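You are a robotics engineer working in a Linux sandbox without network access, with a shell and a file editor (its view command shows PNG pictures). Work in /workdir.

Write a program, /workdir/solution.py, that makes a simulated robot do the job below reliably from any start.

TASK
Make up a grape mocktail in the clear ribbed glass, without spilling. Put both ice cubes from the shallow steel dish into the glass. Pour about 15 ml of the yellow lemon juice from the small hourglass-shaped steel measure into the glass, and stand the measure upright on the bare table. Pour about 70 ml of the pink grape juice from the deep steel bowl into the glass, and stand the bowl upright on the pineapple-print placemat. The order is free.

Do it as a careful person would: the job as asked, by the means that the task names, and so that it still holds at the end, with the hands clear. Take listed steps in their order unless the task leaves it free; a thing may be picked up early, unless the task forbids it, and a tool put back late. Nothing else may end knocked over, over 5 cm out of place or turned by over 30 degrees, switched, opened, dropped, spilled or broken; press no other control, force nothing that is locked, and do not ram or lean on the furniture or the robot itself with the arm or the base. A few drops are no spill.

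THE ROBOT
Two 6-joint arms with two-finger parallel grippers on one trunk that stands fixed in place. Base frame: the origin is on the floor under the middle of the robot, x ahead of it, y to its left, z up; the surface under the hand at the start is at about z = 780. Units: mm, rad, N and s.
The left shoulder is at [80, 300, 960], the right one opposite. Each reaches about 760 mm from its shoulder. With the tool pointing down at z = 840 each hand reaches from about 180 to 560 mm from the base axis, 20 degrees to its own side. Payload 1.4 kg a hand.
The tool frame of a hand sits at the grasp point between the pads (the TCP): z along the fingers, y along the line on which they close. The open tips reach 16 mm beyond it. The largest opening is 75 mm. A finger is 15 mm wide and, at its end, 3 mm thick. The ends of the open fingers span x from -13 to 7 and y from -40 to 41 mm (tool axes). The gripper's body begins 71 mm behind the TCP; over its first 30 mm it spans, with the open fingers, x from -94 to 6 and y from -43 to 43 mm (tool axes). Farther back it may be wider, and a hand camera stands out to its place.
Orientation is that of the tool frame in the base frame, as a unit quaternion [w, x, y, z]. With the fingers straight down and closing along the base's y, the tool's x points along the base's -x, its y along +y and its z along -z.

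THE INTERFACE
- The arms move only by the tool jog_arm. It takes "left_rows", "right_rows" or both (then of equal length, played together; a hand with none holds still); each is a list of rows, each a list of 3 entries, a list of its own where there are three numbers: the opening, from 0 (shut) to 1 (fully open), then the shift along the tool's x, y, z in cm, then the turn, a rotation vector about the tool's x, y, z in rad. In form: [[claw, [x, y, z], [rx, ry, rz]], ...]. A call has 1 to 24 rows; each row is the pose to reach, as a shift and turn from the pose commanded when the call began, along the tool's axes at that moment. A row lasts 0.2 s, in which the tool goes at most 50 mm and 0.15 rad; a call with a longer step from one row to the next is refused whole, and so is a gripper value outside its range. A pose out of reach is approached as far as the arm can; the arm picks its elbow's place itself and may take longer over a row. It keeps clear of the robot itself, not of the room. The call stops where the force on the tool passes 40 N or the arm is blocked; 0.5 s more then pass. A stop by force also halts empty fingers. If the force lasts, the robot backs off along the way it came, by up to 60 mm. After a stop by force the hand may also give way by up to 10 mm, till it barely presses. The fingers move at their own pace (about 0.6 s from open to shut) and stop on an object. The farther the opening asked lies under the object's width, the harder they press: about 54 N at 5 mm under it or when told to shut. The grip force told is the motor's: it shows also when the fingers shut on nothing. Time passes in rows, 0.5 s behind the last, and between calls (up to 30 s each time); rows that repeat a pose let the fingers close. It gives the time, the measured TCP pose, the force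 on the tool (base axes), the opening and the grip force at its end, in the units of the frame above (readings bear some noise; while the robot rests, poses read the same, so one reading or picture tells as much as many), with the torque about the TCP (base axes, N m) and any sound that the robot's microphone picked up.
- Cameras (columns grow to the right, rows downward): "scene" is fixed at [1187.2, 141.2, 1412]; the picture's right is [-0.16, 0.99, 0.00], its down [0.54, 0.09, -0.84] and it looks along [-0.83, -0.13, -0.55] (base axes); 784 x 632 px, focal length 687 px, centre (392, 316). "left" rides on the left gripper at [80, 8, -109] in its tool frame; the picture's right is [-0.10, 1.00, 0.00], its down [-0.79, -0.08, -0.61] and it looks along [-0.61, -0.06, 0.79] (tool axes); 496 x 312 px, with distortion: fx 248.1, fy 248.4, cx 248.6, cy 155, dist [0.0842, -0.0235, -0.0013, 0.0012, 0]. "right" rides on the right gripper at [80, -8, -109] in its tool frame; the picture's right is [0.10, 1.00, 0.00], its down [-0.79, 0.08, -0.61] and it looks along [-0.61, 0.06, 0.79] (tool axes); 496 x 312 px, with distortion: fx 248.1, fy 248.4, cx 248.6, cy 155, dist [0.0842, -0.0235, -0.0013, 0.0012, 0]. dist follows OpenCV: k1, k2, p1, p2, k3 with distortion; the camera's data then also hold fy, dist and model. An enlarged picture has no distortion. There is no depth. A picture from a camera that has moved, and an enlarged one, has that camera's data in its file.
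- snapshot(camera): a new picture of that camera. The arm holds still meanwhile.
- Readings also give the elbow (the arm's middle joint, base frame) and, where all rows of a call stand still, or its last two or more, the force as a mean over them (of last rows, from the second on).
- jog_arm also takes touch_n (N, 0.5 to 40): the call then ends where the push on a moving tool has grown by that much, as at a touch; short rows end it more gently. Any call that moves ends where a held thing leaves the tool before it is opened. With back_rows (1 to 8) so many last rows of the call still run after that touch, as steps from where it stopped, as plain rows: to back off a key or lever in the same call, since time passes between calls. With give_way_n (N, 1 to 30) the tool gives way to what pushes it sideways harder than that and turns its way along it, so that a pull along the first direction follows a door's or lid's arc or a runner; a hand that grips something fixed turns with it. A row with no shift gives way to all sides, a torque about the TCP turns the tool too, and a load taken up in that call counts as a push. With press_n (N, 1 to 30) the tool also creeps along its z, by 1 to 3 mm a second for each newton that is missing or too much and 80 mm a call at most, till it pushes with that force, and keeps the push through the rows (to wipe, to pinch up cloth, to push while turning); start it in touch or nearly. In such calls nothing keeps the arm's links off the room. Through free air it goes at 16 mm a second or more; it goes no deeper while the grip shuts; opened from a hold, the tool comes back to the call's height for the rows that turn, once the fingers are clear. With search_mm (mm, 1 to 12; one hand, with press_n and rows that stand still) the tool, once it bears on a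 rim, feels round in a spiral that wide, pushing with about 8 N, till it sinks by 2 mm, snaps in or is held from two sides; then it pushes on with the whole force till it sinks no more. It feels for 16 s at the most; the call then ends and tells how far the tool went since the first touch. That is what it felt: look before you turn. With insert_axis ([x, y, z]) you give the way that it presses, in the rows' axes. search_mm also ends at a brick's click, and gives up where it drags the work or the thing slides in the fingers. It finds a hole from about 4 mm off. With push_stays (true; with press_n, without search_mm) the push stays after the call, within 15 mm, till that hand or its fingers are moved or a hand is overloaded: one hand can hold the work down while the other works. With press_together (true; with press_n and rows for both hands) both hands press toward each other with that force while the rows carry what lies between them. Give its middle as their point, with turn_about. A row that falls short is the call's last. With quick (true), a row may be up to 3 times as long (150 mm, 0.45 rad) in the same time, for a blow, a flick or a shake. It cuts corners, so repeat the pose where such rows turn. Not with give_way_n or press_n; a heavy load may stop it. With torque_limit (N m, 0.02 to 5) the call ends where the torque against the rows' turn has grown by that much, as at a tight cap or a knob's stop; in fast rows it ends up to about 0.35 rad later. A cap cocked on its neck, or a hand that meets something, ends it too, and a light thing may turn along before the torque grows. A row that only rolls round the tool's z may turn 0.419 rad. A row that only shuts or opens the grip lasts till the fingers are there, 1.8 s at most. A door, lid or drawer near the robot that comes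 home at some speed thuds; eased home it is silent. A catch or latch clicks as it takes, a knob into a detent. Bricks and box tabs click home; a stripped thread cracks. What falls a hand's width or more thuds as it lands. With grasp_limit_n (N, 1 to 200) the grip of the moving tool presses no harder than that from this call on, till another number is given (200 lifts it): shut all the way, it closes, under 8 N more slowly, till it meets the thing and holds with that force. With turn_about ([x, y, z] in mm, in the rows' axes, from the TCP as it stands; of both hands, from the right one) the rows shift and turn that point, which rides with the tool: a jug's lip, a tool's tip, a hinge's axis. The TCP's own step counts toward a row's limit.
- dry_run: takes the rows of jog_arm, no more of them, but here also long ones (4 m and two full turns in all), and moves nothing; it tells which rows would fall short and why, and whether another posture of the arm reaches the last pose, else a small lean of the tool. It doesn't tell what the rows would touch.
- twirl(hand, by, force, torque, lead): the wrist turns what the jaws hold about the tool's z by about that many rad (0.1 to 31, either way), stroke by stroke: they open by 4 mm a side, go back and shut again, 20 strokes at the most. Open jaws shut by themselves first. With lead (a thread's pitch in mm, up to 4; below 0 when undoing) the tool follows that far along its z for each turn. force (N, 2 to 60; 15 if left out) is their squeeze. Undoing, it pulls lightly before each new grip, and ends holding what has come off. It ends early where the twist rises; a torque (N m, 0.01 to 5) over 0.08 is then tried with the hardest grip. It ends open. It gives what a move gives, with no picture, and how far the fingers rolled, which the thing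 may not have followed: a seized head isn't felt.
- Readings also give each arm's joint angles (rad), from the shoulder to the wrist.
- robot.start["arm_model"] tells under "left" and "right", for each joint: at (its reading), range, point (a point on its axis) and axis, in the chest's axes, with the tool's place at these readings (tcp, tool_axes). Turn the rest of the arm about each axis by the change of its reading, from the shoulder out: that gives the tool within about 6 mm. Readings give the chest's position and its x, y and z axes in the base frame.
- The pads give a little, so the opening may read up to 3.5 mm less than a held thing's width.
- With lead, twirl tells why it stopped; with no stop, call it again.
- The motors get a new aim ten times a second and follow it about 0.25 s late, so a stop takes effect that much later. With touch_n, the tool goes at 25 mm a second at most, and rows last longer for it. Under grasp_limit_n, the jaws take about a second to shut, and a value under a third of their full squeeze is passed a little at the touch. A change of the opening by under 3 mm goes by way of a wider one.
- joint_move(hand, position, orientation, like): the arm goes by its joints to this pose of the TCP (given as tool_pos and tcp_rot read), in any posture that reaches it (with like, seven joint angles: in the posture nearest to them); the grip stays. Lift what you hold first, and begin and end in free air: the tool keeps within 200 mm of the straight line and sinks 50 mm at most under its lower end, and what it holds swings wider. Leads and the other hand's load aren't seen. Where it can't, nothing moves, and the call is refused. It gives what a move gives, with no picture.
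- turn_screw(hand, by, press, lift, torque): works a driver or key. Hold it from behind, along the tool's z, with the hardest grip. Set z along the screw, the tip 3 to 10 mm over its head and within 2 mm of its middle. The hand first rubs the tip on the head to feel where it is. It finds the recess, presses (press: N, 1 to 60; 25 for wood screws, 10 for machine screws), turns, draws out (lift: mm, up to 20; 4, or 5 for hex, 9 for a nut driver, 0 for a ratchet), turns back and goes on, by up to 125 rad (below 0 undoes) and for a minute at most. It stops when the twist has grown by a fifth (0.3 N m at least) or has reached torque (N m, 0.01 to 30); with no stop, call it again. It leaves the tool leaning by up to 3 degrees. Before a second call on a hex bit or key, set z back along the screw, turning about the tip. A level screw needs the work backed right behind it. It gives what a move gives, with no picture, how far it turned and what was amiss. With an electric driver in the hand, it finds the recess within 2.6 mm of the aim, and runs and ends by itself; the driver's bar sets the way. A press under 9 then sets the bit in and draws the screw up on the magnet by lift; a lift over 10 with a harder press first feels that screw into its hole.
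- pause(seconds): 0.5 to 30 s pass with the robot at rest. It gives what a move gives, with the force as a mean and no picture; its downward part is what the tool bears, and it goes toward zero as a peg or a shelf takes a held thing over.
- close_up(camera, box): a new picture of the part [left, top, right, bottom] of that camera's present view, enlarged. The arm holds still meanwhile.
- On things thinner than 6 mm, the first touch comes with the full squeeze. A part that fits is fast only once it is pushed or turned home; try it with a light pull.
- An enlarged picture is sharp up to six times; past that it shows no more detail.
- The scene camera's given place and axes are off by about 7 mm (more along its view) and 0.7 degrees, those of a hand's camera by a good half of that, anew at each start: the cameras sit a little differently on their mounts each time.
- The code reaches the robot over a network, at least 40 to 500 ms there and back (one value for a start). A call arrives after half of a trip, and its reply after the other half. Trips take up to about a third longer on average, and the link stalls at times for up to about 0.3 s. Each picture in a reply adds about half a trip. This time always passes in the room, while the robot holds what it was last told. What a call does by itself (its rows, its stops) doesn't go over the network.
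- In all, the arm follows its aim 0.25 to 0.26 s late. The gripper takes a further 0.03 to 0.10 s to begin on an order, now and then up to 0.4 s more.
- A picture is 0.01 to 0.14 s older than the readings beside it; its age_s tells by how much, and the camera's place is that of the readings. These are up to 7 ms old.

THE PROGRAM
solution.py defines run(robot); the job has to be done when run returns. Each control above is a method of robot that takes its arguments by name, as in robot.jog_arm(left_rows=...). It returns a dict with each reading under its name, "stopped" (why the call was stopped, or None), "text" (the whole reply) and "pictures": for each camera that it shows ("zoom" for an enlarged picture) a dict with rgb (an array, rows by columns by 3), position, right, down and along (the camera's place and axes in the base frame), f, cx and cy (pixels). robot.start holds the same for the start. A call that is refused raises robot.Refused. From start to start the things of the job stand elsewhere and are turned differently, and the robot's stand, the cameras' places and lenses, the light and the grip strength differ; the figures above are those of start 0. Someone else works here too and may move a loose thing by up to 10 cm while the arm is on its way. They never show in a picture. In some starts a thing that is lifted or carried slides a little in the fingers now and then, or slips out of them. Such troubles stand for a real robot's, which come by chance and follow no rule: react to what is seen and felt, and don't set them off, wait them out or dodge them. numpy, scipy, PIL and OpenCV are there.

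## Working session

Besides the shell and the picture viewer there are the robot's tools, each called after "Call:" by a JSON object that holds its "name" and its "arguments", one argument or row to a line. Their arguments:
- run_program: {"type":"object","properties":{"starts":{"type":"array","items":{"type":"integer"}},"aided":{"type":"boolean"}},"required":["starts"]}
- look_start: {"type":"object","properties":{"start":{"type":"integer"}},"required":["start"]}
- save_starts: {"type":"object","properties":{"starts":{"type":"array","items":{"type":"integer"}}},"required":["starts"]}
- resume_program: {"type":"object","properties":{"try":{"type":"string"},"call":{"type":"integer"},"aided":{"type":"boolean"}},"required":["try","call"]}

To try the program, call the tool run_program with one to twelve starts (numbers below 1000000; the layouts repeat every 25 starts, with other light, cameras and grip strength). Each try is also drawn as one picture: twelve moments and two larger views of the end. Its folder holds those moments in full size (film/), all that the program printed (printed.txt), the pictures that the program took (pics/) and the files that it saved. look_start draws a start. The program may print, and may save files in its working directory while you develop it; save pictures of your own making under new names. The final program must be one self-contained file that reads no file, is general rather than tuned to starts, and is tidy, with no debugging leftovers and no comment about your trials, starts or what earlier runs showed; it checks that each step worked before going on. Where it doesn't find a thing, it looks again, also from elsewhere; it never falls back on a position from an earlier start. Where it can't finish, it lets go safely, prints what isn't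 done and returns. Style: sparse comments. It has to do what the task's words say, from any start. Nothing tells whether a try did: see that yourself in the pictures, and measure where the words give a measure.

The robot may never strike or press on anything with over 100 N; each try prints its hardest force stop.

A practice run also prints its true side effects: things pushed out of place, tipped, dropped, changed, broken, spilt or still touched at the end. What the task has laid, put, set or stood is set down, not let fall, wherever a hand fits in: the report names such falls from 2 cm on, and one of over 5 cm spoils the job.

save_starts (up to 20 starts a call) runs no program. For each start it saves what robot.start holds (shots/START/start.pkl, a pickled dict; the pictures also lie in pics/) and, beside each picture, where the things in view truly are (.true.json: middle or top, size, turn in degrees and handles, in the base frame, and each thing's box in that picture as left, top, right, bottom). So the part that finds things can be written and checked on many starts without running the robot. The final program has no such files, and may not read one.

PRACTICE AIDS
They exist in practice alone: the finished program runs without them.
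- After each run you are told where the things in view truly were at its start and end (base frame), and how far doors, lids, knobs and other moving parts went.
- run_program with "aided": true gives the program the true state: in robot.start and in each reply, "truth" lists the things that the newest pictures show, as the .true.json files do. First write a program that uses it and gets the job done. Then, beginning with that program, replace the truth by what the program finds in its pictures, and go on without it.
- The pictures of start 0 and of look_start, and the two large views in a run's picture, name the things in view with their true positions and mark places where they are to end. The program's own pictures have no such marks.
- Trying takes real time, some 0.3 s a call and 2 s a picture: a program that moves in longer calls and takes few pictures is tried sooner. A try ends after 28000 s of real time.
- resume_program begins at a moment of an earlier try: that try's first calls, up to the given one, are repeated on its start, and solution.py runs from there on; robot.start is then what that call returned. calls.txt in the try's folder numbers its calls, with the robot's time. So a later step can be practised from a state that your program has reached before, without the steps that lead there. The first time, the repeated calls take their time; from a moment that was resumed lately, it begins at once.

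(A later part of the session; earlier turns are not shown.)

```bash
cd /workdir; sed -n 521,1000p solution.py
```

```text
    def misses():
        on_mat = place(inverse(rig.mat()), view.on_level(rays, MAT_TOP))[:, :2]
        return ((on_mat * normals).sum(1) - abs(normals) @ MAT_HALF) / (reach / 6)
    return misses


def print_pattern(image):
    smooth = blur(image, 1)
    tone = np.log(smooth + 25)
    pattern = np.dstack([tone[..., 0] - tone[..., 2], tone[..., 1] - tone[..., 0], smooth[..., 1] / 300])
    return pattern - blur(pattern, 7)


def peak(score):
    """Sub-pixel place (x, y) of a well-rounded maximum inside the array, else None."""
    i, j = np.unravel_index(score.argmax(), score.shape)
    s = score[i - 1:i + 2, j - 1:j + 2]
    if s.shape != (3, 3):
        return None
    mixed = (s[2, 2] + s[0, 0] - s[2, 0] - s[0, 2]) / 4
    curve = -np.array([[s[1, 2] + s[1, 0] - 2 * s[1, 1], mixed], [mixed, s[2, 1] + s[0, 1] - 2 * s[1, 1]]])
    weak, strong = np.linalg.eigvalsh(curve)
    if weak <= .12 * strong:
        return None
    return np.array([j, i]) + np.linalg.solve(curve, [(s[1, 2] - s[1, 0]) / 2, (s[2, 1] - s[0, 1]) / 2])


def match_print(view, scene, pose, scale, half, reach, least):
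    """Pairs of pixels, in a hand's view and in the scene view, that show the same spot of the placemat."""
    pixels = np.dstack(np.meshgrid(*[(np.arange(n // scale) + .5) * scale - .5 for n in view.size]))
    rays = view.rays(pixels) @ pose[:3, :3].T
    spots = origin(pose) + rays * (MAT_TOP - pose[2, 3]) / np.minimum(rays[..., 2:], -1e-3)
    in_scene = scene.project(spots)
    usable = (view.shows(pixels) & scene.shows(in_scene) & (rays[..., 2] < -.35)
              & (abs(place(inverse(view.rig.mat()), spots)[..., :2]) < MAT_HALF + 45).all(-1))
    usable = cv2.erode(np.uint8(usable), np.ones((2 * half + 1,) * 2, np.uint8), borderValue=0)
    expected = print_pattern(scene.colours(in_scene))
    actual = cv2.copyMakeBorder(print_pattern(view.colours(pixels)), *[reach] * 4, cv2.BORDER_REPLICATE)
    here, there, gap = [], [], 12 // scale
    for i, j in np.argwhere(usable[::gap, ::gap]) * gap:
        patch = expected[i - half:i + half + 1, j - half:j + half + 1]
        if patch.std() < .02:
            continue
        score = cv2.matchTemplate(actual[i - half:i + half + 2 * reach + 1, j - half:j + half + 2 * reach + 1],
                                  patch, cv2.TM_CCOEFF_NORMED)
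        at = peak(score) if score.max() > least else None
        if at is not None:
            here.append(pixels[i, j] + (at - reach) * scale)
            there.append(in_scene[i, j])
    return np.reshape(here, (-1, 2)), np.reshape(there, (-1, 2))


def sight_print(view, scene):
    """Misses between a hand's view and the scene view of the placemat's print; None if they don't match."""
    start = pose = view.pose()
    spread = np.array([12, 12, 12, 4 * DEG, 4 * DEG, 4 * DEG])
    x = np.zeros(6)
    for scale, half, reach, least in ((2, 11, 24, .55), (2, 9, 5, .65), (1, 12, 4, .75)):
        here, there = match_print(view, scene, pose, scale, half, reach, least)
        if len(here) < 10:
            return None
        rays = scene.rays(there)
        spots = scene.on_level(rays, MAT_TOP)

        def off(x):
            return np.r_[(view.project(spots, start @ small_move(x * spread)) - here).ravel(), x * scale / 2]

        for width in (reach * scale / 3, reach * scale / 10):
            x = least_squares(off, x, loss='cauchy', f_scale=width, max_nfev=25).x
        pose = start @ small_move(x * spread)
    good = norm(view.project(spots, pose) - here) < .8
    if good.sum() < 20 or good.mean() < .6:
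        return None
    here, rays, weight = here[good], rays[good], min(np.sqrt(120 / good.sum()), 2)
    return sighting(view, lambda: scene.on_level(rays, MAT_TOP), here, weight)


def sighting(view, spots, pixels, weight):
    """Misses of spots in a hand's view, less what the joints' wobble explains, as a function of the rig."""
    moved = view.project(spots(), view.pose(np.diag(WOBBLE))) - view.project(spots())
    _, sizes, ways = np.linalg.svd(moved.reshape(6, -1) * weight, full_matrices=False)

    def misses():
        off = (view.project(spots()) - pixels).ravel() * weight
        return off - (ways @ off * (1 - 1 / np.hypot(1, sizes))) @ ways
    return misses


# Finding things by their edges

def doubled(normals):
    """Unit normals as vectors at twice their angle, for which an edge's sign doesn't matter."""
    return np.stack([normals[..., 0] ** 2 - normals[..., 1] ** 2, 2 * normals[..., 0] * normals[..., 1]], -1)


def outline_spots(views, outlines, middle, half, step, count, allowed):
    """The places on a level where the edges best fit one of the outlines (points, normals), and which one."""
    grid = level_grid(middle, half, step)
    field, cover = 0, 0
    for view in views:
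        pixels = view.project(grid)
        edges = sample(view.edges(.5 * step * view.focal[0] / norm(middle - origin(view.pose()))), pixels)
        normals = heading(bearing(edges) / 2)[..., :2]
        normals = np.dstack([(np.gradient(pixels, axis=axis) * normals).sum(-1) for axis in (1, 0)])
        shown = view.shows(pixels) & view.resolves(grid)
        field, cover = field + doubled(unit(normals + 1e-9)) * (norm(edges) * shown)[..., None], cover + shown
    field = np.float32(field / np.maximum(cover, 1)[..., None] ** .65)
    scores = []
    for points, normals in outlines:
        reach = int(abs(points).max() / step) + 1
        kernel = np.zeros((2 * reach + 1, 2 * reach + 1, 2), np.float32)
        np.add.at(kernel, tuple(np.int32(np.round(points[:, 1::-1] / step) + reach).T), doubled(normals))
        scores.append(sum(cv2.filter2D(field[..., c], -1, kernel[..., c], borderType=cv2.BORDER_CONSTANT)
                          for c in (0, 1)))
    score = np.max(scores, 0) * allowed(grid)
    tops = np.argwhere((score == maximum_filter(score, reach + 1)) & (score > 0))
    tops = sorted(map(tuple, tops), key=lambda top: -score[top])[:count]
    return [(grid[top], np.argmax([s[top] for s in scores])) for top in tops]


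def cube_contour(eye):
    """Like Vessel.rim, from the middle of an ice cube's top; its creases count less than its outline."""
    first, a, b, along = combinations(np.arange(3), [-1, 1], [-1, 1], np.linspace(-.7, .7, 6))
    axes = np.eye(3)
    faces = a[:, None] * axes[(first + 1) % 3], b[:, None] * axes[(first + 2) % 3]
    points = (sum(faces) + along[:, None] * axes[first]) * (np.array([CUBE, CUBE, CUBE_HEIGHT]) / 2 - .6)
    points -= CUBE_HEIGHT / 2 * UP
    facing = sum(((eye - points) * face).sum(-1) > 0 for face in faces)
    return points, axes[first], np.take([0, 1, .3], facing) * norm(np.cross(unit(eye), axes[first]))


class Trace:
    """The edges that a view should show of a thing at or near a pose."""

    def __init__(self, view, contour, pose):
        self.view, self.camera, self.pose = view, view.pose(), pose
        eye = place(inverse(pose), origin(self.camera))
        self.points, ways, weights = contour(eye)
        self.weights = weights * view.sees(place(pose, self.points))
        self.normals = unit(np.cross(ways, self.points - eye)) @ pose[:3, :3].T
        here, onward = view.project(place(pose, [self.points, self.points + ways / 10]))
        self.across, self.scale = -doubled(unit(onward - here + 1e-9)), view.focal[0] / norm(eye)

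    def strength(self, poses, width):
        pixels = self.view.project(place(poses, self.points), self.camera)
        return (sample(self.view.edges(width * self.scale), pixels) * self.across).sum(-1)

    def support(self, width):
        return self.strength(self.pose, width) @ self.weights / max(self.weights.sum(), 14)

    def misses(self, pose, offset=0.0):
        """How far the edges of another pose lie beside these."""
        return ((place(pose - self.pose, self.points) + offset) * self.normals).sum(1)


def climb(views, contour, poses, count, widths, crowd):
    """The parameters (each of spread 1) of the pose that fits best, by a search that narrows with the edges."""
    rng = np.random.default_rng(0)
    traces = [Trace(view, contour, poses(np.zeros(count))) for view in views]
    x = rng.normal(size=(4 * crowd, count)) * rng.uniform(.1, 1.3, (4 * crowd, 1))
    for width in widths:
        fit = sum(trace.strength(poses(x), width) @ trace.weights for trace in traces)
        best = x[np.argsort(.22 * (x * x).sum(1) - fit)[:crowd // 20]]
        a, b, c = best[rng.integers(0, len(best), (3, crowd))]
        x = np.vstack([best, a + (b - c) * rng.uniform(0, .8, (crowd, 1)) + rng.normal(size=a.shape) * width / 25])
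    return best[0]


def fit_standing(view, vessel, spot):
    """The rim's middle near a spot, and how well the view bears it out."""
    def poses(x):
        return shift(spot + x @ [4 * X, 4 * Y])

    pose = poses(climb([view], vessel.rim, poses, 2, np.geomspace(.8, .2, 4), 200))
    return origin(pose), Trace(view, vessel.rim, pose).support(.5)


def fit_slip(views, vessel, tool, grip):
    """The pose of a held vessel, which may have slid and swung between the fingers."""
    def poses(x):
        return tool @ small_move(x.clip(-3, 3) * [3.5, 2.5, 3.5, .03, .14, .03]) @ inverse(grip)

    return poses(climb(views, vessel.contour, poses, 6, np.geomspace(1.6, .3, 14), 1000))


def fit_slide(views, vessel, tool, grip):
    """Like fit_slip, for a vessel that may have slid as far as the fingertips and tilted there."""
    def poses(x):
        move = small_move(x.clip(-2.5, 2.5) * [7, 4, 7, .17, .17, .17])
        return tool @ shift(tips) @ move @ shift(sunk - tips) @ inverse(grip)

    fits, tips = [], 12 * UP
    for sunk in np.outer([8, 20, 32], -unit(grip[2, :3] * [1, 0, 1])):
        fits.append(poses(climb(views, vessel.contour, poses, 6, np.geomspace(3, .4, 24), 1500)))
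    return max(fits, key=lambda pose: sum(Trace(view, vessel.contour, pose).support(.6) for view in views))


def fit_finely(views, vessel, rough, side):
    """A held vessel's pose near a rough one; None if that is in doubt or rests on its own hand's view alone."""
    def poses(x):
        return rough @ shift(middle) @ small_move(x @ np.diag([1, 1, 1, .02, .02, 0])[:5]) @ shift(-middle)

    middle, traces = -vessel.height / 2 * UP, []
    for view in views:
        x = climb([view], vessel.contour, lambda x: poses(1.2 * x), 5, np.geomspace(.7, .1, 12), 400)
        trace = Trace(view, vessel.contour, poses(1.2 * x))
        if trace.support(.3) > .5:
            traces.append((trace, np.sqrt(trace.weights) * (trace.strength(trace.pose, .3) > .3)))
    if all(trace.view.camera == side for trace, _ in traces):
        return None

    # Each camera may be placed a little wrongly, but the shape in its picture holds all the same.
    def misses(x):
        return np.concatenate([x[:5] / 4, x[5:] / 1.5] + [
            trace.misses(poses(x[:5]), offset) * weights / .5
            for offset, (trace, weights) in zip(x[5:].reshape(-1, 3), traces)])

    fit = least_squares(misses, np.zeros(5 + 3 * len(traces)), loss='soft_l1')
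    doubts = np.sqrt(np.diag(inverse(fit.jac.T @ fit.jac + 1e-6 * np.eye(len(fit.x)))))
    return poses(fit.x[:5]) if (doubts[:5] < [2.3, 2.3, 2.3, .7, .7]).all() else None


def least_slip(views, vessel, rough, tool, grip):
    """Of the poses that look like a rough one in the views, the one that is nearest to the old grip."""
    def poses(x):
        return tool @ small_move(x * [1.5, 1.5, 2, .02, .045, .02]) @ inverse(grip)

    def misses(x):
        return np.concatenate([x] + [trace.misses(poses(x)) * np.sqrt(trace.weights) for trace in traces])

    traces = [Trace(view, vessel.contour, rough) for view in views]
    return poses(least_squares(misses, np.zeros(6)).x)


def shore_support(view, vessel, depths):
    """How well the view shows the juice's edge somewhere between two depths under a standing vessel's rim."""
    return max(Trace(view, partial(vessel.shore, depth), shift(vessel.at)).support(.4)
               for depth in np.arange(*depths, .5))


def rim_spots(views, vessel, middle, half, allowed, count=6):
    ring = vessel.ring(240)
    spots = outline_spots(views, [(ring, heading(bearing(ring)))], np.r_[middle[:2], vessel.top], half, 1.5, count,
                          allowed)
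    return [spot for spot, _ in spots]


def holds_grapes(sightings):
    """Whether the inside of a dish is speckled and purple rather than smooth and grey."""
    speckle, green = [], []
    for view, at in sightings:
        image, seen = view.flatten(level_grid(np.r_[at[:2], TABLE + 18], 39, 1.5))
        tone = np.log(blur(image.mean(-1), 1) + 10)
        speckle += [*abs(tone - blur(tone, 5))[seen]]
        green += [*(2 * image[..., 1] / (image[..., 0] + image[..., 2] + 1))[seen]]
    return bool(green) and np.median(speckle) - .1 > np.median(green) - .97


def looks_like_ice(view, pose):
    """Whether a supposed cube has a pale top, and edges on at least three sides."""
    trace = Trace(view, cube_contour, pose)
    sides = (trace.points @ heading(around(4)).T > CUBE / 2 - 1) * trace.weights[:, None]
    strengths = trace.strength(pose, .6) @ sides / np.maximum(sides.sum(0), 1)
    top, _ = view.flatten(level_grid(origin(pose), 8, 1))
    return np.sort(strengths)[1] > .35 and np.percentile(top.min(-1), 25) > 125


def find_cubes(view, middle, half, allowed, count=8):
    """Likely cubes whose tops are level with the middle, the likeliest first, as (support, pose)."""
    yaws = np.arange(9) * 10 * DEG
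    side, along = combinations(around(4), np.linspace(-9, 9, 19))
    squares = [((CUBE / 2 - .6) * heading(side + yaw) + along[:, None] * heading(side + yaw + np.pi / 2),
                heading(side + yaw)) for yaw in yaws]
    found = []
    for spot, k in outline_spots([view], squares, middle, half, 1.0, count, allowed):
        def poses(x):
            return shift(spot + x[..., :2] @ [3 * X, 3 * Y]) @ turn(UP, yaws[k] + x[..., 2] * 8 * DEG)

        pose = poses(climb([view], cube_contour, poses, 3, np.geomspace(1.2, .4, 5), 120))
        found.append((Trace(view, cube_contour, pose).support(.6), pose))
    found.sort(key=lambda cube: -cube[0])
    return [cube for i, cube in enumerate(found)
            if all(norm(origin(cube[1]) - origin(better[1])) > CUBE - 3 for better in found[:i])]


# Clearance

FINGER_Z = np.array([13, 5, -5, -17, -29, -41, -50, -58])
FINGER_BACK = np.array([-3, -9, -18, -29, -41, -55, -72, -94])
FINGER_THICK = np.array([3, 4.5, 6.5, 10, 14.5, 19.5, 24, 28])
FINGER_FRONT = 7.0
HIGH_ENOUGH = TABLE + 120
PLATFORM = np.array([[-80, -447, 700], [162, 447, 853]])


def hand_parts(opening):
    """Points on the two fingers and on the gripper's body, in the tool's frame."""
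    fingers = [[(x, side * (opening / 2 + y), z) for z, back, thick in zip(FINGER_Z, FINGER_BACK, FINGER_THICK)
                for x, y in ((FINGER_FRONT, 0), (FINGER_FRONT, thick), (back, 0), (back, thick), (back / 2, thick))]
               for side in (-1, 1)]
    body = [(x, y, z) for z, half in ((-71, max(43, opening / 2 + 28)), (-95, 43))
            for x in np.linspace(-94, 8, 5) for y in np.linspace(-half, half, 5) if z > -80 or abs(y) == half]
    return [np.array(part, float) for part in (*fingers, body)]


def arm_balls(rig, side, q):
    """Balls that cover an arm: the first 9 its inner part, the last 7 its hand (the last 2 the gripper)."""
    T, P, axes = chain(side, q + rig.error(side, q))
    base, shoulder, elbow, wrist, knuckle = (P[..., i, :] for i in range(5))
    balls = [(base - 80 * UP, 45), (shoulder - 10 * UP, 52)]
    balls += [(shoulder + t * (elbow - shoulder), 40) for t in (.2, .4, .6, .8)] + [(elbow, 62)]
    balls += [(elbow + t * (wrist - elbow), 42) for t in (.25, .45, .65, .85)] + [(wrist, 46)]
    balls += [(knuckle - d * axes[..., 4, :], 39) for d in (0, 35, 65)]
    balls += [(place(T, p), r) for p, r in (([-44, 0, -122], 36), ([-82, 0, -102], 20), ([20, 0, -129], 12),
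                                            ([50, 0, -129], 12), ([86, 0, -127], 21), ([-44, 0, -72], 62),
                                            ([-8, 0, -14], 32))]
    return place(rig.stand(side), np.stack([p for p, _ in balls], -2)), np.array([r for _, r in balls], float)


def ball_gap(a, ra, b, rb):
    return (norm(a[..., :, None, :] - b[..., None, :, :]) - ra[:, None] - rb).min((-1, -2))


class Room:
    """What an arm has to stay clear of: its opening and load are given, and balls that cover the other arm."""

    def __init__(self, arm, vessels, other, opening, load, floor=TABLE):
        self.rig, self.side, self.snags, self.other, self.floor = arm.rig, arm.side, arm.snags, other, floor
        self.vessels = [v for v in vessels if v.at is not None]
        self.points = np.vstack([*hand_parts(opening), np.reshape(load, (-1, 3))])
        self.load = np.reshape(load, (-1, 3))[::3]

    def distance(self, p):
        beyond = np.maximum(PLATFORM[0] - p, p - PLATFORM[1])
        on_mat = place(inverse(self.rig.mat()), p)
        gaps = [p[..., 2] - self.floor, norm(beyond.clip(0)), norm(p[..., :2] - [-55, 0]) - 45,
                # Beside and behind the placemat stand other people's things.
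                np.maximum(MAT_HALF[0] + 45 - on_mat[..., 0], on_mat[..., 2] - 480),
                np.maximum(np.maximum(MAT_HALF[1] + 110 - abs(on_mat[..., 1]), -MAT_HALF[0] - on_mat[..., 0]),
                           on_mat[..., 2] - 60)]
        return np.min(gaps + [v.distance(p) for v in self.vessels], 0)

    def gap(self, q):
        flat = np.reshape(q, (-1, 6))
        gaps = np.full(len(flat), -999.0)
        valid = np.flatnonzero(leeway(flat) > 0)
        for part in np.array_split(valid, len(valid) // 1000 + 1) if len(valid) else ():
            T = self.rig.tool(self.side, flat[part])
            balls, radii = arm_balls(self.rig, self.side, flat[part])
            found = [self.distance(place(T, self.points)).min(-1),
                     (self.distance(balls[:, 6:-2]) - radii[6:-2]).min(-1),
                     ball_gap(balls[:, :9], radii[:9], balls[:, -7:], radii[-7:])]
            if len(self.load):
                load = place(T, self.load), np.full(len(self.load), 8.0)
                found.append(ball_gap(balls[:, :12], radii[:12], *load))
                balls, radii = np.concatenate([balls, load[0]], 1), np.r_[radii, load[1]]
            gaps[part] = np.min(found + [ball_gap(balls[:, 6:], radii[6:], *self.other) - 15], 0)
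        return gaps.reshape(np.shape(q)[:-1])


# Planning

def densify(knots, step):
    parts = [between(a, b, int(np.max(abs(b - a) / step)) + 2)[1:] for a, b in zip(knots, knots[1:])]
    return np.vstack([knots[0]] + parts)


def route(room, a, b, joints=lambda s: s, step=.03, scatter=.45, wanted=30.0):
    """Joints along a clear way from state a to b; it may be as tight as its ends only near them."""
    rng = np.random.default_rng(0)
    ends = room.gap(joints(np.array([a, b])))
    spare = min(.05, leeway(joints(np.array([a, b]))).min() - .01)
    ways = [[a, b]]
    for size in np.linspace(.15, 1.6, 240):
        along = np.sort(rng.uniform(0, 1, rng.integers(1, 3)))
        aside = rng.normal(size=len(a)) + .5 * rng.normal(size=(len(along), len(a)))
        ways.append([a, *(a + along[:, None] * (b - a) + aside * scatter * size), b])
    best = (-np.inf, None)
    for knots in ways:
        q = joints(densify(knots, step))
        if leeway(q).min() < spare or abs(np.diff(q, axis=0)).max() > .3:
            continue
        gone = np.r_[0, np.cumsum(abs(np.diff(q, axis=0)).max(1))] * 60
        need = np.minimum(np.minimum(ends[0] + gone, ends[1] + gone[-1] - gone) - 3, wanted)
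        gap = room.gap(q)
        if (gap >= need).all():
            return q
        if (gap >= np.minimum(need, 10)).all() and (gap - need).min() > best[0]:
            best = (gap - need).min(), q
    return best[1]


def upright_route(room, start, end, grip):
    """Like route, for a hand whose vessel has to stay upright."""
    knuckle, base = place(grip, [-CRANK, 0, -HAND]), root(room.side)

    def state(q):
        V = room.rig.tool(room.side, q) @ inverse(grip)
        k = place(V, knuckle) - base
        spin = level_turn(V)
        return np.r_[bearing(k), norm(k[:2]), k[2], spin - bearing(k), turn_of(turn(UP, -spin) @ V)]

    def joints(s):
        V = (shift(base + heading(s[:, 0]) * s[:, 1:2] + s[:, 2:3] * UP) @ turn(UP, s[:, 0] + s[:, 3])
             @ turn(s[:, 4:]) @ shift(-knuckle))
        return room.rig.joints(room.side, V @ grip)

    a, b = state(start), state(end)
    short = wrap(b[3] - a[3])
    for spin in (short, short - np.copysign(2 * np.pi, short)):
        b[3] = a[3] + spin
        q = route(room, a, b, joints, np.array([.025, 10, 10, .04, .03, .03, .03]),
                  np.array([.2, 60, 70, .3, 0, 0, 0]), 22.0)
        if q is not None:
            return q
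    return None


def way_up(room, q):
    """Joints along a lift that takes the hand and its load above the vessels, as far as the arm can do that."""
    T = room.rig.tool(room.side, q)
    height = HIGH_ENOUGH + 20 - place(T, room.points)[:, 2].min()
    best = q[None]
    for pull in (0, .3, -.3, .8) * int(height > 5):
        path = room.rig.joints(room.side, shift(between(0 * UP, height * (UP - pull * heading(q[0])), 16)) @ T)
        good = (leeway(path) > min(.06, leeway(q) - .01)) & (room.gap(path) > min(room.gap(q) - 3, 8))
        best = max(best, path[np.cumprod(good) > 0], key=len)
    return best


def merit(room, q, enough=15.0, least=4.0):
    """How comfortable each row of postures is, up to about 1; less where a step failed, negative if it won't do."""
    spare = leeway(q).min(-1)
    score = np.full(spare.shape, -1.0)
    valid = spare > .06
    if valid.any():
        gap = room.gap(q[valid]).min(-1)
        score[valid] = np.where(gap > least, np.minimum(np.minimum(gap / enough, np.sqrt(spare[valid] / .4)), 1)
                                + .1 * np.minimum(spare[valid], .8) + np.minimum(gap, 40) / 400, -1)
    for snag in room.snags:
        score[(score > 0) & (travel(q[..., APPROACH], snag[APPROACH]).min(-1) < .35)] *= .75
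    return score


def travel(a, b):
    return np.nan_to_num(abs(a - b).max(-1))


def ranking(merits, costs):
    order = np.argsort(costs - merits)
    return order[merits[order] > 0]


def varied(q, count):
    """Indices of the first postures that differ clearly from one another."""
    chosen = []
    for i, posture in enumerate(q):
        if len(chosen) < count and (travel(q[chosen], posture) > .25).all():
            chosen.append(i)
    return chosen


def viewpoints(room, lens, targets, lowest=38 * DEG, count=4000):
    """Clear postures whose camera has a target in the free part of its picture, and the camera's poses."""
    rng = np.random.default_rng(0)

    def some(low, high):
        return rng.uniform(low, high, count)

    target = targets[rng.integers(0, len(targets), count)]
    cameras = (shift(target) @ turn(UP, some(0, 2 * np.pi)) @ turn(Y, np.pi / 2 + some(lowest, 87 * DEG))
               @ shift(np.outer(some(240, 440), -UP)) @ turn(UP, some(0, 2 * np.pi))
               @ turn(X, some(-23 * DEG, -17 * DEG)) @ turn(Y, some(-25 * DEG, 25 * DEG)))
    q = room.rig.joints(room.side, cameras @ inverse(lens.read))
    good = (leeway(q) > .12) & (q[:, 2] > STEADY_ELBOW)
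    good[good] = room.gap(q[good]) > 35
    q, cameras, target = q[good], cameras[good], target[good]
    sight = np.swapaxes(between(target, origin(cameras), 12), 0, 1), np.linspace(45, 0, 12)
    balls, radii = arm_balls(room.rig, room.side, q)
```

```bash
cd /workdir; sed -n 1001,1450p solution.py
```

```text
    good = np.minimum(ball_gap(*sight, balls[:, :12], radii[:12]), ball_gap(*sight, *room.other) + 45) > 0
    return q[good], cameras[good]


def pour_poses(vessel, glass, direction, spin, tilt, clear=8.0):
    """The vessel tilted toward a direction, its lip over the glass and its wall just clear of the rim."""
    inset = np.interp(tilt, *vessel.insets)
    depth = np.linspace(0, vessel.height, 180)
    wall = place(turn(Y, tilt), np.outer(vessel.girth(depth) - vessel.radius, X) - np.outer(depth, UP))
    outside = np.maximum(-wall[..., 0] - inset[..., None], 0)
    height = (np.sqrt(np.maximum(clear ** 2 - outside ** 2, 0)) - wall[..., 2] - 30 * (outside - clear).clip(0)).max(-1)
    lip = (inset - glass.radius)[..., None] * X + height[..., None] * UP
    return (shift(glass.at) @ turn(UP, direction) @ shift(lip) @ turn(Y, tilt) @ shift(-vessel.radius * X)
            @ turn(UP, spin))


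def cube_grips(count=3000):
    """Tool poses in the frame of a cube (in the middle of its top), and how awkward each one is."""
    rng = np.random.default_rng(0)
    x = rng.uniform(-1, 1, (count, 4)) * rng.uniform(0, 1, (count, 1)) ** .5
    slant = rng.uniform(0, 60 * DEG, count)
    grips = (turn(UP, rng.integers(0, 4, count) * np.pi / 2 + x[:, 0] * 18 * DEG) @ shift(-8 * UP)
             @ turn(X, x[:, 1] * 15 * DEG) @ shift(np.outer(x[:, 2], 5 * X) + np.outer(x[:, 3], 2 * Y))
             @ slanted(slant) @ shift([-2, 0, -8]))
    return grips, .12 * (x * x).sum(1) + .3 * (slant - 15 * DEG) ** 2


# Moving

FRICTION = np.array([.0045, .012, .008, .007, .007, .0055])
FREE, CARRY, CREEP = (190, .6, 1), (110, .4, 3), (55, .25, 2)


class Arm:
    """Plays joint paths as rows, leading each joint by its friction and by its droop under a load."""

    def __init__(self, robot, rig, side):
        self.robot, self.rig, self.side = robot, rig, side
        self.take(robot.start)
        self.aim, self.goal, self.claw = self.q, self.q, self.opening
        self.drift, self.trim = np.zeros((2, 6))
        self.snags = []
        self.carry()

    def carry(self, cargo=(), mass=0.0):
        self.cargo, self.mass = np.reshape(cargo, (-1, 3)), mass

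    def take(self, reply):
        j, s = reply[self.side + '_joint angles'], SIDES[self.side]
        self.q = np.array([-s * j[0], j[1], j[3], j[4], -s * (j[5] - np.pi / 2), -s * j[6]])
        self.opening = reply[self.side + '_opening']

    def actual(self):
        """The joints' readings, with what the load and friction add to their flex."""
        own, droop = own_torque(self.side, self.q), self.droop(self.q)
        return self.q + flex(own + STIFFNESS * droop, STIFFNESS * (self.q - self.aim - droop)) - flex(own)

    def tool(self):
        return self.rig.tool(self.side, self.actual())

    def droop(self, q):
        T, points, axes = chain(self.side, q)
        middle = self.cargo.sum(0) / max(len(self.cargo), 1)
        return weight_torque(points, axes, place(T, middle), self.mass) / STIFFNESS

    def send(self, aims, **options):
        aims = np.vstack([self.aim, np.clip(aims, LOW - [0, 0, .1, 0, .02, 0], HIGH)])
        T = chain(self.side, aims)[0]
        steps = inverse(T[:-1]) @ T[1:]
        longest = 3 if options.get('quick') else 1
        splits = (np.maximum(norm(origin(steps)) / 47, norm(turn_of(steps)) / .14) / longest).astype(int) + 2
        aims = np.vstack([between(a, b, n)[1:] for a, b, n in zip(aims, aims[1:], splits)])
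        for first in range(0, len(aims), 24):
            part = aims[first:first + 24]
            moves = inverse(chain(self.side, self.aim)[0]) @ chain(self.side, part)[0]
            rows = [[float(np.clip(self.claw / 75, 0, 1)), (origin(m) / 10).tolist(), turn_of(m).tolist()]
                    for m in moves]
            reply = self.robot.jog_arm(**{self.side + '_rows': rows}, **options)
            self.take(reply)
            self.aim = part[-1]
            if reply['stopped']:
                self.regain(reply[self.side + '_joint angles'])
                raise Trouble(f'the {self.side} arm was {reply["stopped"]}')

    def regain(self, like):
        """A stop leaves the commanded pose unknown; this commands the pose that the arm is in."""
        self.aim, self.goal, self.trim = self.q - self.droop(self.q), self.q, np.zeros(6)
        T = chain(self.side, self.aim)[0]
        with suppress(self.robot.Refused):
            self.take(self.robot.joint_move(hand=self.side, position=origin(T).tolist(), like=list(like),
                                            orientation=np.roll(Rotation.from_matrix(T[:3, :3]).as_quat(), 1).tolist()))

    def lead(self, goals):
        aims = []
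        for goal, droop in zip(goals, self.droop(goals)):
            self.drift = np.clip(self.drift + (goal - self.goal) / .002, -1, 1)
            self.trim = self.trim * np.exp(-abs(goal - self.goal).max() / .5)
            self.goal = goal
            aims.append(goal + FRICTION * self.drift - droop + self.trim)
        return np.array(aims)

    def follow(self, path, pace=FREE):
        path = np.vstack([self.goal, path])
        if leeway(path[1:]).min() < -.02:
            raise Trouble(f'a pose is out of reach of the {self.side} arm')
        T = chain(self.side, path)[0]
        steps = inverse(T[:-1]) @ T[1:]
        spans = np.max([norm(origin(steps)) / pace[0], norm(turn_of(steps)) / pace[1],
                        abs(np.diff(path, axis=0)).max(1) / max(1.5 * pace[1], .3)], 0)
        clock = np.r_[0, np.cumsum(spans + 1e-6)] / .2
        ramp = pace[2]
        calls = int(clock[-1] / (23 - ramp)) + 1
        count = max(int(clock[-1] / calls) + 1 + ramp, 2)
        rate = np.minimum(np.minimum(np.arange(count), np.arange(count)[::-1]), ramp) + 1.0
        for call in range(calls):
            times = (call + np.cumsum(rate) / rate.sum()) * clock[-1] / calls
            goals = np.column_stack([np.interp(times, clock, joint) for joint in path.T])
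            self.send(self.lead(goals), **({'quick': True} if pace[1] > .7 else {}))

    def line(self, T, pace=CREEP):
        start = self.rig.tool(self.side, self.goal)
        moves = between(np.zeros(6), np.r_[origin(inverse(start) @ T), turn_of(inverse(start) @ T)], 16)
        self.follow(self.rig.joints(self.side, start @ small_move(moves[1:])), pace)

    def settle(self, within=1.5):
        for _ in range(4):
            miss = inverse(self.tool()) @ self.rig.tool(self.side, self.goal)
            if norm(origin(miss)) < within and norm(turn_of(miss)) < within / 120:
                break
            error = self.goal - self.actual()
            wrong = abs(error) > [.001, .0015, .0015, .003, .003, .003]
            onward = wrong & (error * self.drift > .7 * abs(error))
            self.trim = np.clip(self.trim + np.where(onward, .9, .4) * error * wrong, -.06, .06)
            self.drift = np.where(wrong, np.sign(error), self.drift)
            self.send(self.lead(np.array([self.goal])))

    def grip(self, opening, **options):
        self.claw = opening
        self.send([self.aim] * 2, **options)


# The robot as a whole

BALL = unit(np.array([p for p in zip(*combinations(*[[-1.0, 0.0, 1.0]] * 3)) if any(p)]))
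FOLDED = np.array([[-.5, 1.9, 1.2, 0, 0], [-.6, 2.3, .9, 0, 0], [0, 1.7, 1, 0, 0]])


class Body:
    """Both arms and the three cameras. The arm that is at work stays where it is while the other one looks."""

    def __init__(self, robot, vessels):
        self.robot, self.vessels, self.rig = robot, vessels, Rig()
        self.arms = {side: Arm(robot, self.rig, side) for side in SIDES}
        self.lenses = {camera: View(robot.start['pictures'][camera], self.rig, camera, *self.posture(camera))
                       for camera in ('scene', *SIDES)}
        self.at_work, self.calibrated, self.overview = None, [], []

    def posture(self, camera):
        return (self.arms[camera].q, self.arms[camera].actual()) if camera in SIDES else ()

    def other(self, arm):
        return next(a for a in self.arms.values() if a is not arm)

    def room(self, arm, without=None, **details):
        other = self.other(arm)
        balls, radii = arm_balls(self.rig, other.side, other.q)
        cargo = place(other.tool(), other.cargo[::3])
        return Room(arm, [v for v in self.vessels if v is not without],
                    (np.vstack([balls, cargo]), np.r_[radii, np.full(len(cargo), 20.0)]),
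                    **dict({'opening': max(arm.claw, arm.opening), 'load': arm.cargo}, **details))

    def way(self, arm, q, grip=None):
        """A route to a posture, over the top of everything on the table if that can be done."""
        for floor in (HIGH_ENOUGH - 15, TABLE):
            room = self.room(arm, floor=floor)
            path = route(room, arm.goal, q) if grip is None else upright_route(room, arm.goal, q, grip)
            if path is not None:
                return path
        return None

    def go(self, arm, q):
        self.rise(arm)
        path = self.way(arm, q)
        if path is not None:
            arm.follow(path)
        return path is not None

    def rise(self, arm):
        path = way_up(self.room(arm), arm.goal)
        if len(path) > 1:
            arm.follow(path, CARRY)

    def sight_gaps(self, arm, q, spots, load=()):
        """By how much an arm in each posture clears the scene camera's line of sight to each spot."""
        sight = between(np.array(spots), origin(self.lenses['scene'].pose()), 40).swapaxes(0, 1)
        balls, radii = arm_balls(self.rig, arm.side, q)
        load = place(self.rig.tool(arm.side, q), np.reshape(load, (-1, 3)))
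        return ball_gap(sight[:, None], np.zeros(40), np.hstack([balls, load]), np.r_[radii, [18] * load.shape[1]])

    def park(self, arm, spots=None):
        """Folds an arm up where it hides the least from the scene camera."""
        yaw, shape = combinations(np.linspace(-.2, 1.2, 8), np.arange(len(FOLDED)))
        q = np.c_[yaw * SIDES[arm.side], FOLDED[shape]]
        if spots is None:
            if abs(q - arm.goal).max(1).min() < .01:
                return
            spots = [v.at for v in self.vessels if v.at is not None] + [origin(self.rig.mat())]
        hiding = (70 - self.sight_gaps(arm, q, spots)).clip(0, 100).sum(0)
        cost = hiding + 20 * abs(yaw - .6) + 5 * (120 - self.room(arm, floor=0).gap(q)).clip(0)
        if not any(self.go(arm, choice) for choice in q[np.argsort(cost)[:4]]):
            raise Trouble(f'the {arm.side} arm finds no clear way')

    def masked(self, view, with_cargo):
        """Marks in a view where the robot and its load are in the way."""
        bodies = []
        for arm in self.arms.values():
            centres, radii = arm_balls(self.rig, arm.side, arm.q)
            balls = centres[:, None] + radii[:, None, None] * BALL
            bodies += [*balls[:12]] if arm.side == view.camera else [*balls[:-5], np.vstack(balls[-5:-2])]
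            *fingers, gripper = (place(arm.tool(), part) for part in hand_parts(arm.opening))
            bodies += [finger[i:i + 10] for finger in fingers for i in range(0, len(finger) - 5, 5)]
            bodies += [np.vstack([gripper] + [finger[-5:] for finger in fingers])]
            bodies += [(place(arm.tool(), arm.cargo) + origin(view.pose())) / 2] * with_cargo
        return view.cover(bodies)

    def lens(self, camera, with_cargo=True):
        """What a camera would see now, without a new picture."""
        if camera in SIDES:
            self.lenses[camera].q = self.arms[camera].actual()
        return self.masked(self.lenses[camera], with_cargo)

    def shoot(self, camera, points=None, with_cargo=True):
        if points is None:
            picture = self.robot.snapshot(camera=camera)['pictures'][camera]
        else:
            picture = self.robot.close_up(camera=camera, box=self.lens(camera).frame(points))['pictures']['zoom']
        return self.masked(View(picture, self.rig, camera, *self.posture(camera)), with_cargo)

    def looks(self, points, margin, moves=2, lowest=20 * DEG, held=False):
        """Batches of close-ups of the points: by the cameras as they stand, then by a free hand from elsewhere."""
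        def take(cameras):
            views = []
            for camera in cameras:
                lens = self.lens(camera, not held)
                ray = origin(lens.pose()) - middle
                if (lens.sees(points).mean() > .4 and unit(ray)[2] > np.sin(lowest)
                        and (camera == 'scene' or norm(ray) < 600)):
                    views.append(self.shoot(camera, (points[:, None] + margin * BALL).reshape(-1, 3), not held))
                    tried.append(unit(ray))
            return views

        middle, tried = points.mean(0), []
        free = sorted((a for a in self.calibrated if a is not self.at_work), key=lambda a: norm(root(a.side) - middle))
        yield take(['scene'] + [a.side for a in self.calibrated if a not in free])
        yield take([a.side for a in free])
        for _ in range(moves):
            arm = next((a for a in free if self.look_from_elsewhere(a, points, tried, lowest, held)), None)
            if arm is None:
                return
            tried.append(unit(origin(self.lens(arm.side).pose()) - middle))
            yield take([arm.side])

    def look_from_elsewhere(self, arm, points, tried, lowest, held):
        """Moves a free hand to where its camera sees the points, from another direction than those tried."""
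        if self.at_work is None:
            self.park(self.other(arm))
        arm.claw = 75
        middle, lens, room = points.mean(0), self.lens(arm.side), self.room(arm, floor=HIGH_ENOUGH)
        q, cameras = viewpoints(room, lens, middle[None], np.clip(lowest + 12 * DEG, 15 * DEG, 68 * DEG))
        lens.cover(place(arm.tool(), part) for part in hand_parts(75))
        some = points[::len(points) // 12 + 1]
        sight = some[:, None] + np.geomspace(.15, 1, 16)[:, None] * (origin(cameras)[:, None] - some)[:, :, None]
        other = self.other(arm)
        clear = ball_gap(sight, np.zeros(16), *arm_balls(self.rig, other.side, other.q) if held else room.other) > 3
        seen = (clear & lens.shows(lens.project(some, cameras), 8)).mean(1)
        worth = 4 * seen - .4 * travel(q, arm.goal)
        for direction in tried:
            worth += 3 * np.minimum(norm(unit(origin(cameras) - middle) - direction), .5 if lowest > 0 else 1)
        return any(self.go(arm, q[i]) for i in ranking(seen - .4, -worth)[:3])

    def calibrate(self):
        """Ties the arms to the scene camera through the placemat's print; an arm that can't see it stays parked."""
        rig, views = self.rig, []
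        rig.x[:], self.calibrated, self.overview = 0, [], []
        for arm in self.arms.values():
            arm.line(shift(max(TABLE + 190 - origin(arm.tool())[2], 0) * UP) @ arm.tool(), FREE)
        for _ in range(2):
            views.append(self.shoot('scene'))
            mat = find_mat(views)
            # With no placemat in sight, the arms just clear the view ahead for the next look.
            rig.mat_guess = shift(AHEAD) if mat is None else mat
            for arm in self.arms.values():
                self.park(arm)
        if mat is None:
            raise Trouble('the placemat is not to be seen')
        scene = self.shoot_mat()
        for reach in (20, 8, 5):
            sights = [sight_mat_edges(scene, reach)]
            rig.adjust(sights)
        for arm in sorted(self.arms.values(), key=lambda a: norm(root(a.side) - origin(mat))):
            found = self.calibrate_arm(arm, sights)
            if len(found) >= 3:
                sights += found
                self.calibrated.append(arm)
            rig.adjust(sights)
            self.park(arm)
        if not self.calibrated:
            raise Trouble('neither hand camera recognises the placemat')

    def shoot_mat(self):
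        corners = np.c_[np.array([[1, 1], [1, -1], [-1, 1], [-1, -1]]) * (MAT_HALF + 25), np.zeros(4)]
        return self.shoot('scene', place(self.rig.mat(), corners))

    def calibrate_arm(self, arm, sights, wanted=7):
        rig = self.rig
        spots = place(rig.mat(), level_grid(0, MAT_HALF - 15, 32).reshape(-1, 3))
        for either in self.arms.values():
            self.park(either, spots[np.argsort(norm(spots - root(arm.side)))[:40:8]])
        scene, lens = self.shoot_mat(), self.lens(arm.side)
        spots = spots[scene.shows(scene.project(spots))]
        q, cameras = (a[:200] for a in viewpoints(self.room(arm, floor=HIGH_ENOUGH), lens, spots, 32 * DEG, 80000))
        offsets = spots - origin(cameras)[:, None]
        filled = (lens.shows(lens.project(spots, cameras), 12) * -offsets[..., 2] / norm(offsets) ** 3).sum(1)
        tried, found = [], []
        while len(q) and len(found) < wanted and len(tried) < wanted + 5:
            rich = filled >= min(np.percentile(filled, 35 if found else 70), 2e-4 if found else 3e-4)
            novelty = np.min([norm((q - earlier) * [1, 1, .7, 1.3, 1.6, .7]) for earlier in tried or [q.mean(0)]], 0)
            tried.append(q[np.argmax(9 * rich + novelty - .3 * abs(q - arm.goal).max(1))])
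            if not self.go(arm, tried[-1]):
                continue
            self.overview.append(self.shoot(arm.side))
            sight = sight_print(self.overview[-1], scene)
            if sight is not None:
                found.append(sight)
                rig.adjust(sights + found)
            while len(found) > 2 and not rig.explains(found):
                found = min((found[:i] + found[i + 1:] for i in range(len(found))),
                            key=lambda rest: rig.adjust(sights + rest))
                rig.adjust(sights + found)
        return found


# Keeping track of things

WORKTOP_MIDDLE, WORKTOP_HALF = np.array([-110, 0, 0]), np.array([350, 480])


class Scout:
    """Finds the vessels and the ice, and notices when they have been moved."""

    def __init__(self, body):
        self.body, self.rig, self.in_sight = body, body.rig, set()

    def on_worktop(self, points):
        return (abs(place(inverse(self.rig.mat()), points) - WORKTOP_MIDDLE)[..., :2] < WORKTOP_HALF).all(-1)

    def sightings(self, vessel, spot, wanted):
        """Views that show the vessel at a spot, with the places they give. Empty if too few do; None if it's hidden."""
        found, denied = [], 0
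        for views in self.body.looks(spot + vessel.ring(), 16):
            for view in views:
                at, certainty = fit_standing(view, vessel, spot)
                if certainty > .47 and norm(at - spot) < 7:
                    found.append((view, at))
                else:
                    denied += 1
            if len(found) >= wanted:
                return found
            if denied > 1 + len(found):
                break
        return [] if denied else None

    def surveys(self, vessel):
        """Views and the square to search in them: around the last place, then all over, the least seen parts first."""
        def patch(spot):
            return np.argsort(norm(area - spot))[:110]

        middle, margin, views = place(self.rig.mat(), WORKTOP_MIDDLE), vessel.radius + 10, []
        area = level_grid(np.r_[middle[:2], vessel.top], norm(WORKTOP_HALF), 25).reshape(-1, 3)
        area = area[self.on_worktop(area)]
        if vessel.at is not None:
            for more in filter(None, self.body.looks(area[patch(vessel.at)], margin, 3)):
                views += more
                yield views, vessel.at, 200
        more = self.body.overview * (vessel.at is None) + [self.body.shoot('scene')]
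        yield more, middle, norm(WORKTOP_HALF)
        doubt = np.exp(-np.min([norm(area - root(side)) for side in SIDES], 0) / 400)
        for _ in range(7):
            doubt *= .6 ** sum(view.sees(area) & view.resolves(area) for view in more)
            part = max(map(patch, area), key=lambda part: doubt[part].sum())
            doubt[part] *= .5
            more = sum(self.body.looks(area[part], margin, 1), [])
            if more:
                yield more, area[part].mean(0), 250

    def search(self, vessel):
        """Sightings of a vessel from two sides."""
        tried = []
        for views, middle, half in self.surveys(vessel):
            spots = rim_spots(views, vessel, middle, half, self.on_worktop, len(tried) + 2)
            for spot in [s for s in spots if all(norm(s - earlier) > 5 for earlier in tried)][:2]:
                tried.append(spot)
                found = self.sightings(vessel, spot, 2)
                if found and not (isinstance(vessel, Dish) and holds_grapes(found)):
                    return found
        raise Trouble(f'the {vessel.name} is not to be seen standing anywhere')

    def locate(self, vessel, unless_hidden=False):
        found = vessel.at is not None and self.sightings(vessel, vessel.at, 1)
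        if found is None and unless_hidden:
            return
        self.in_sight.discard(vessel)
        found = found or self.search(vessel)
        # The working hand's own camera shares its errors, and a steep view doesn't depend on heights.
        own = self.body.at_work and self.body.at_work.side
        weights = [unit(origin(view.pose()) - at)[2] ** 4 * (4 if view.camera == own else 1) for view, at in found]
        vessel.at = np.average([at for _, at in found], 0, weights)
        self.in_sight.add(vessel)

    def check(self, vessel, **options):
        before = vessel.at
        self.locate(vessel, **options)
        if norm(vessel.at - before) >= 7:
            raise Moved(f'the {vessel.name} has been moved')

    def in_hand(self, vessel, arm, grip):
        """The pose of a held vessel as seen."""
        pose = self.in_grip(vessel, arm, grip)
        if pose is None:
            points = place(shift(-25 * UP) @ arm.tool() @ inverse(grip), vessel.ring())
            views = sum(self.body.looks(points, 50, 1, held=True), [])
            pose = self.in_grip(vessel, arm, inverse(fit_slide(views, vessel, arm.tool(), grip)) @ arm.tool())
        if pose is None:
            raise Trouble(f'the {vessel.name} is not to be seen in the hand')
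        return pose

    def in_grip(self, vessel, arm, grip):
        points, views, rough = vessel.skin() if vessel.flanks else vessel.ring(), [], arm.tool() @ inverse(grip)
        for more in filter(None, self.body.looks(place(rough, points), 20, 2, -1.0, held=True)):
            views += more
            rough = fit_slip(views, vessel, arm.tool(), grip)
            fine = fit_finely(views, vessel, rough, arm.side)
            if fine is not None:
                return fine
        views = [view for view in views if Trace(view, vessel.rim, rough).support(.5) > .55]
        return least_slip(views, vessel, rough, arm.tool(), grip) if views else None

    def level_has_sunk(self, vessel):
        for views in self.body.looks(vessel.at + vessel.ring(), 12, 3, 42 * DEG):
            for view in views:
```

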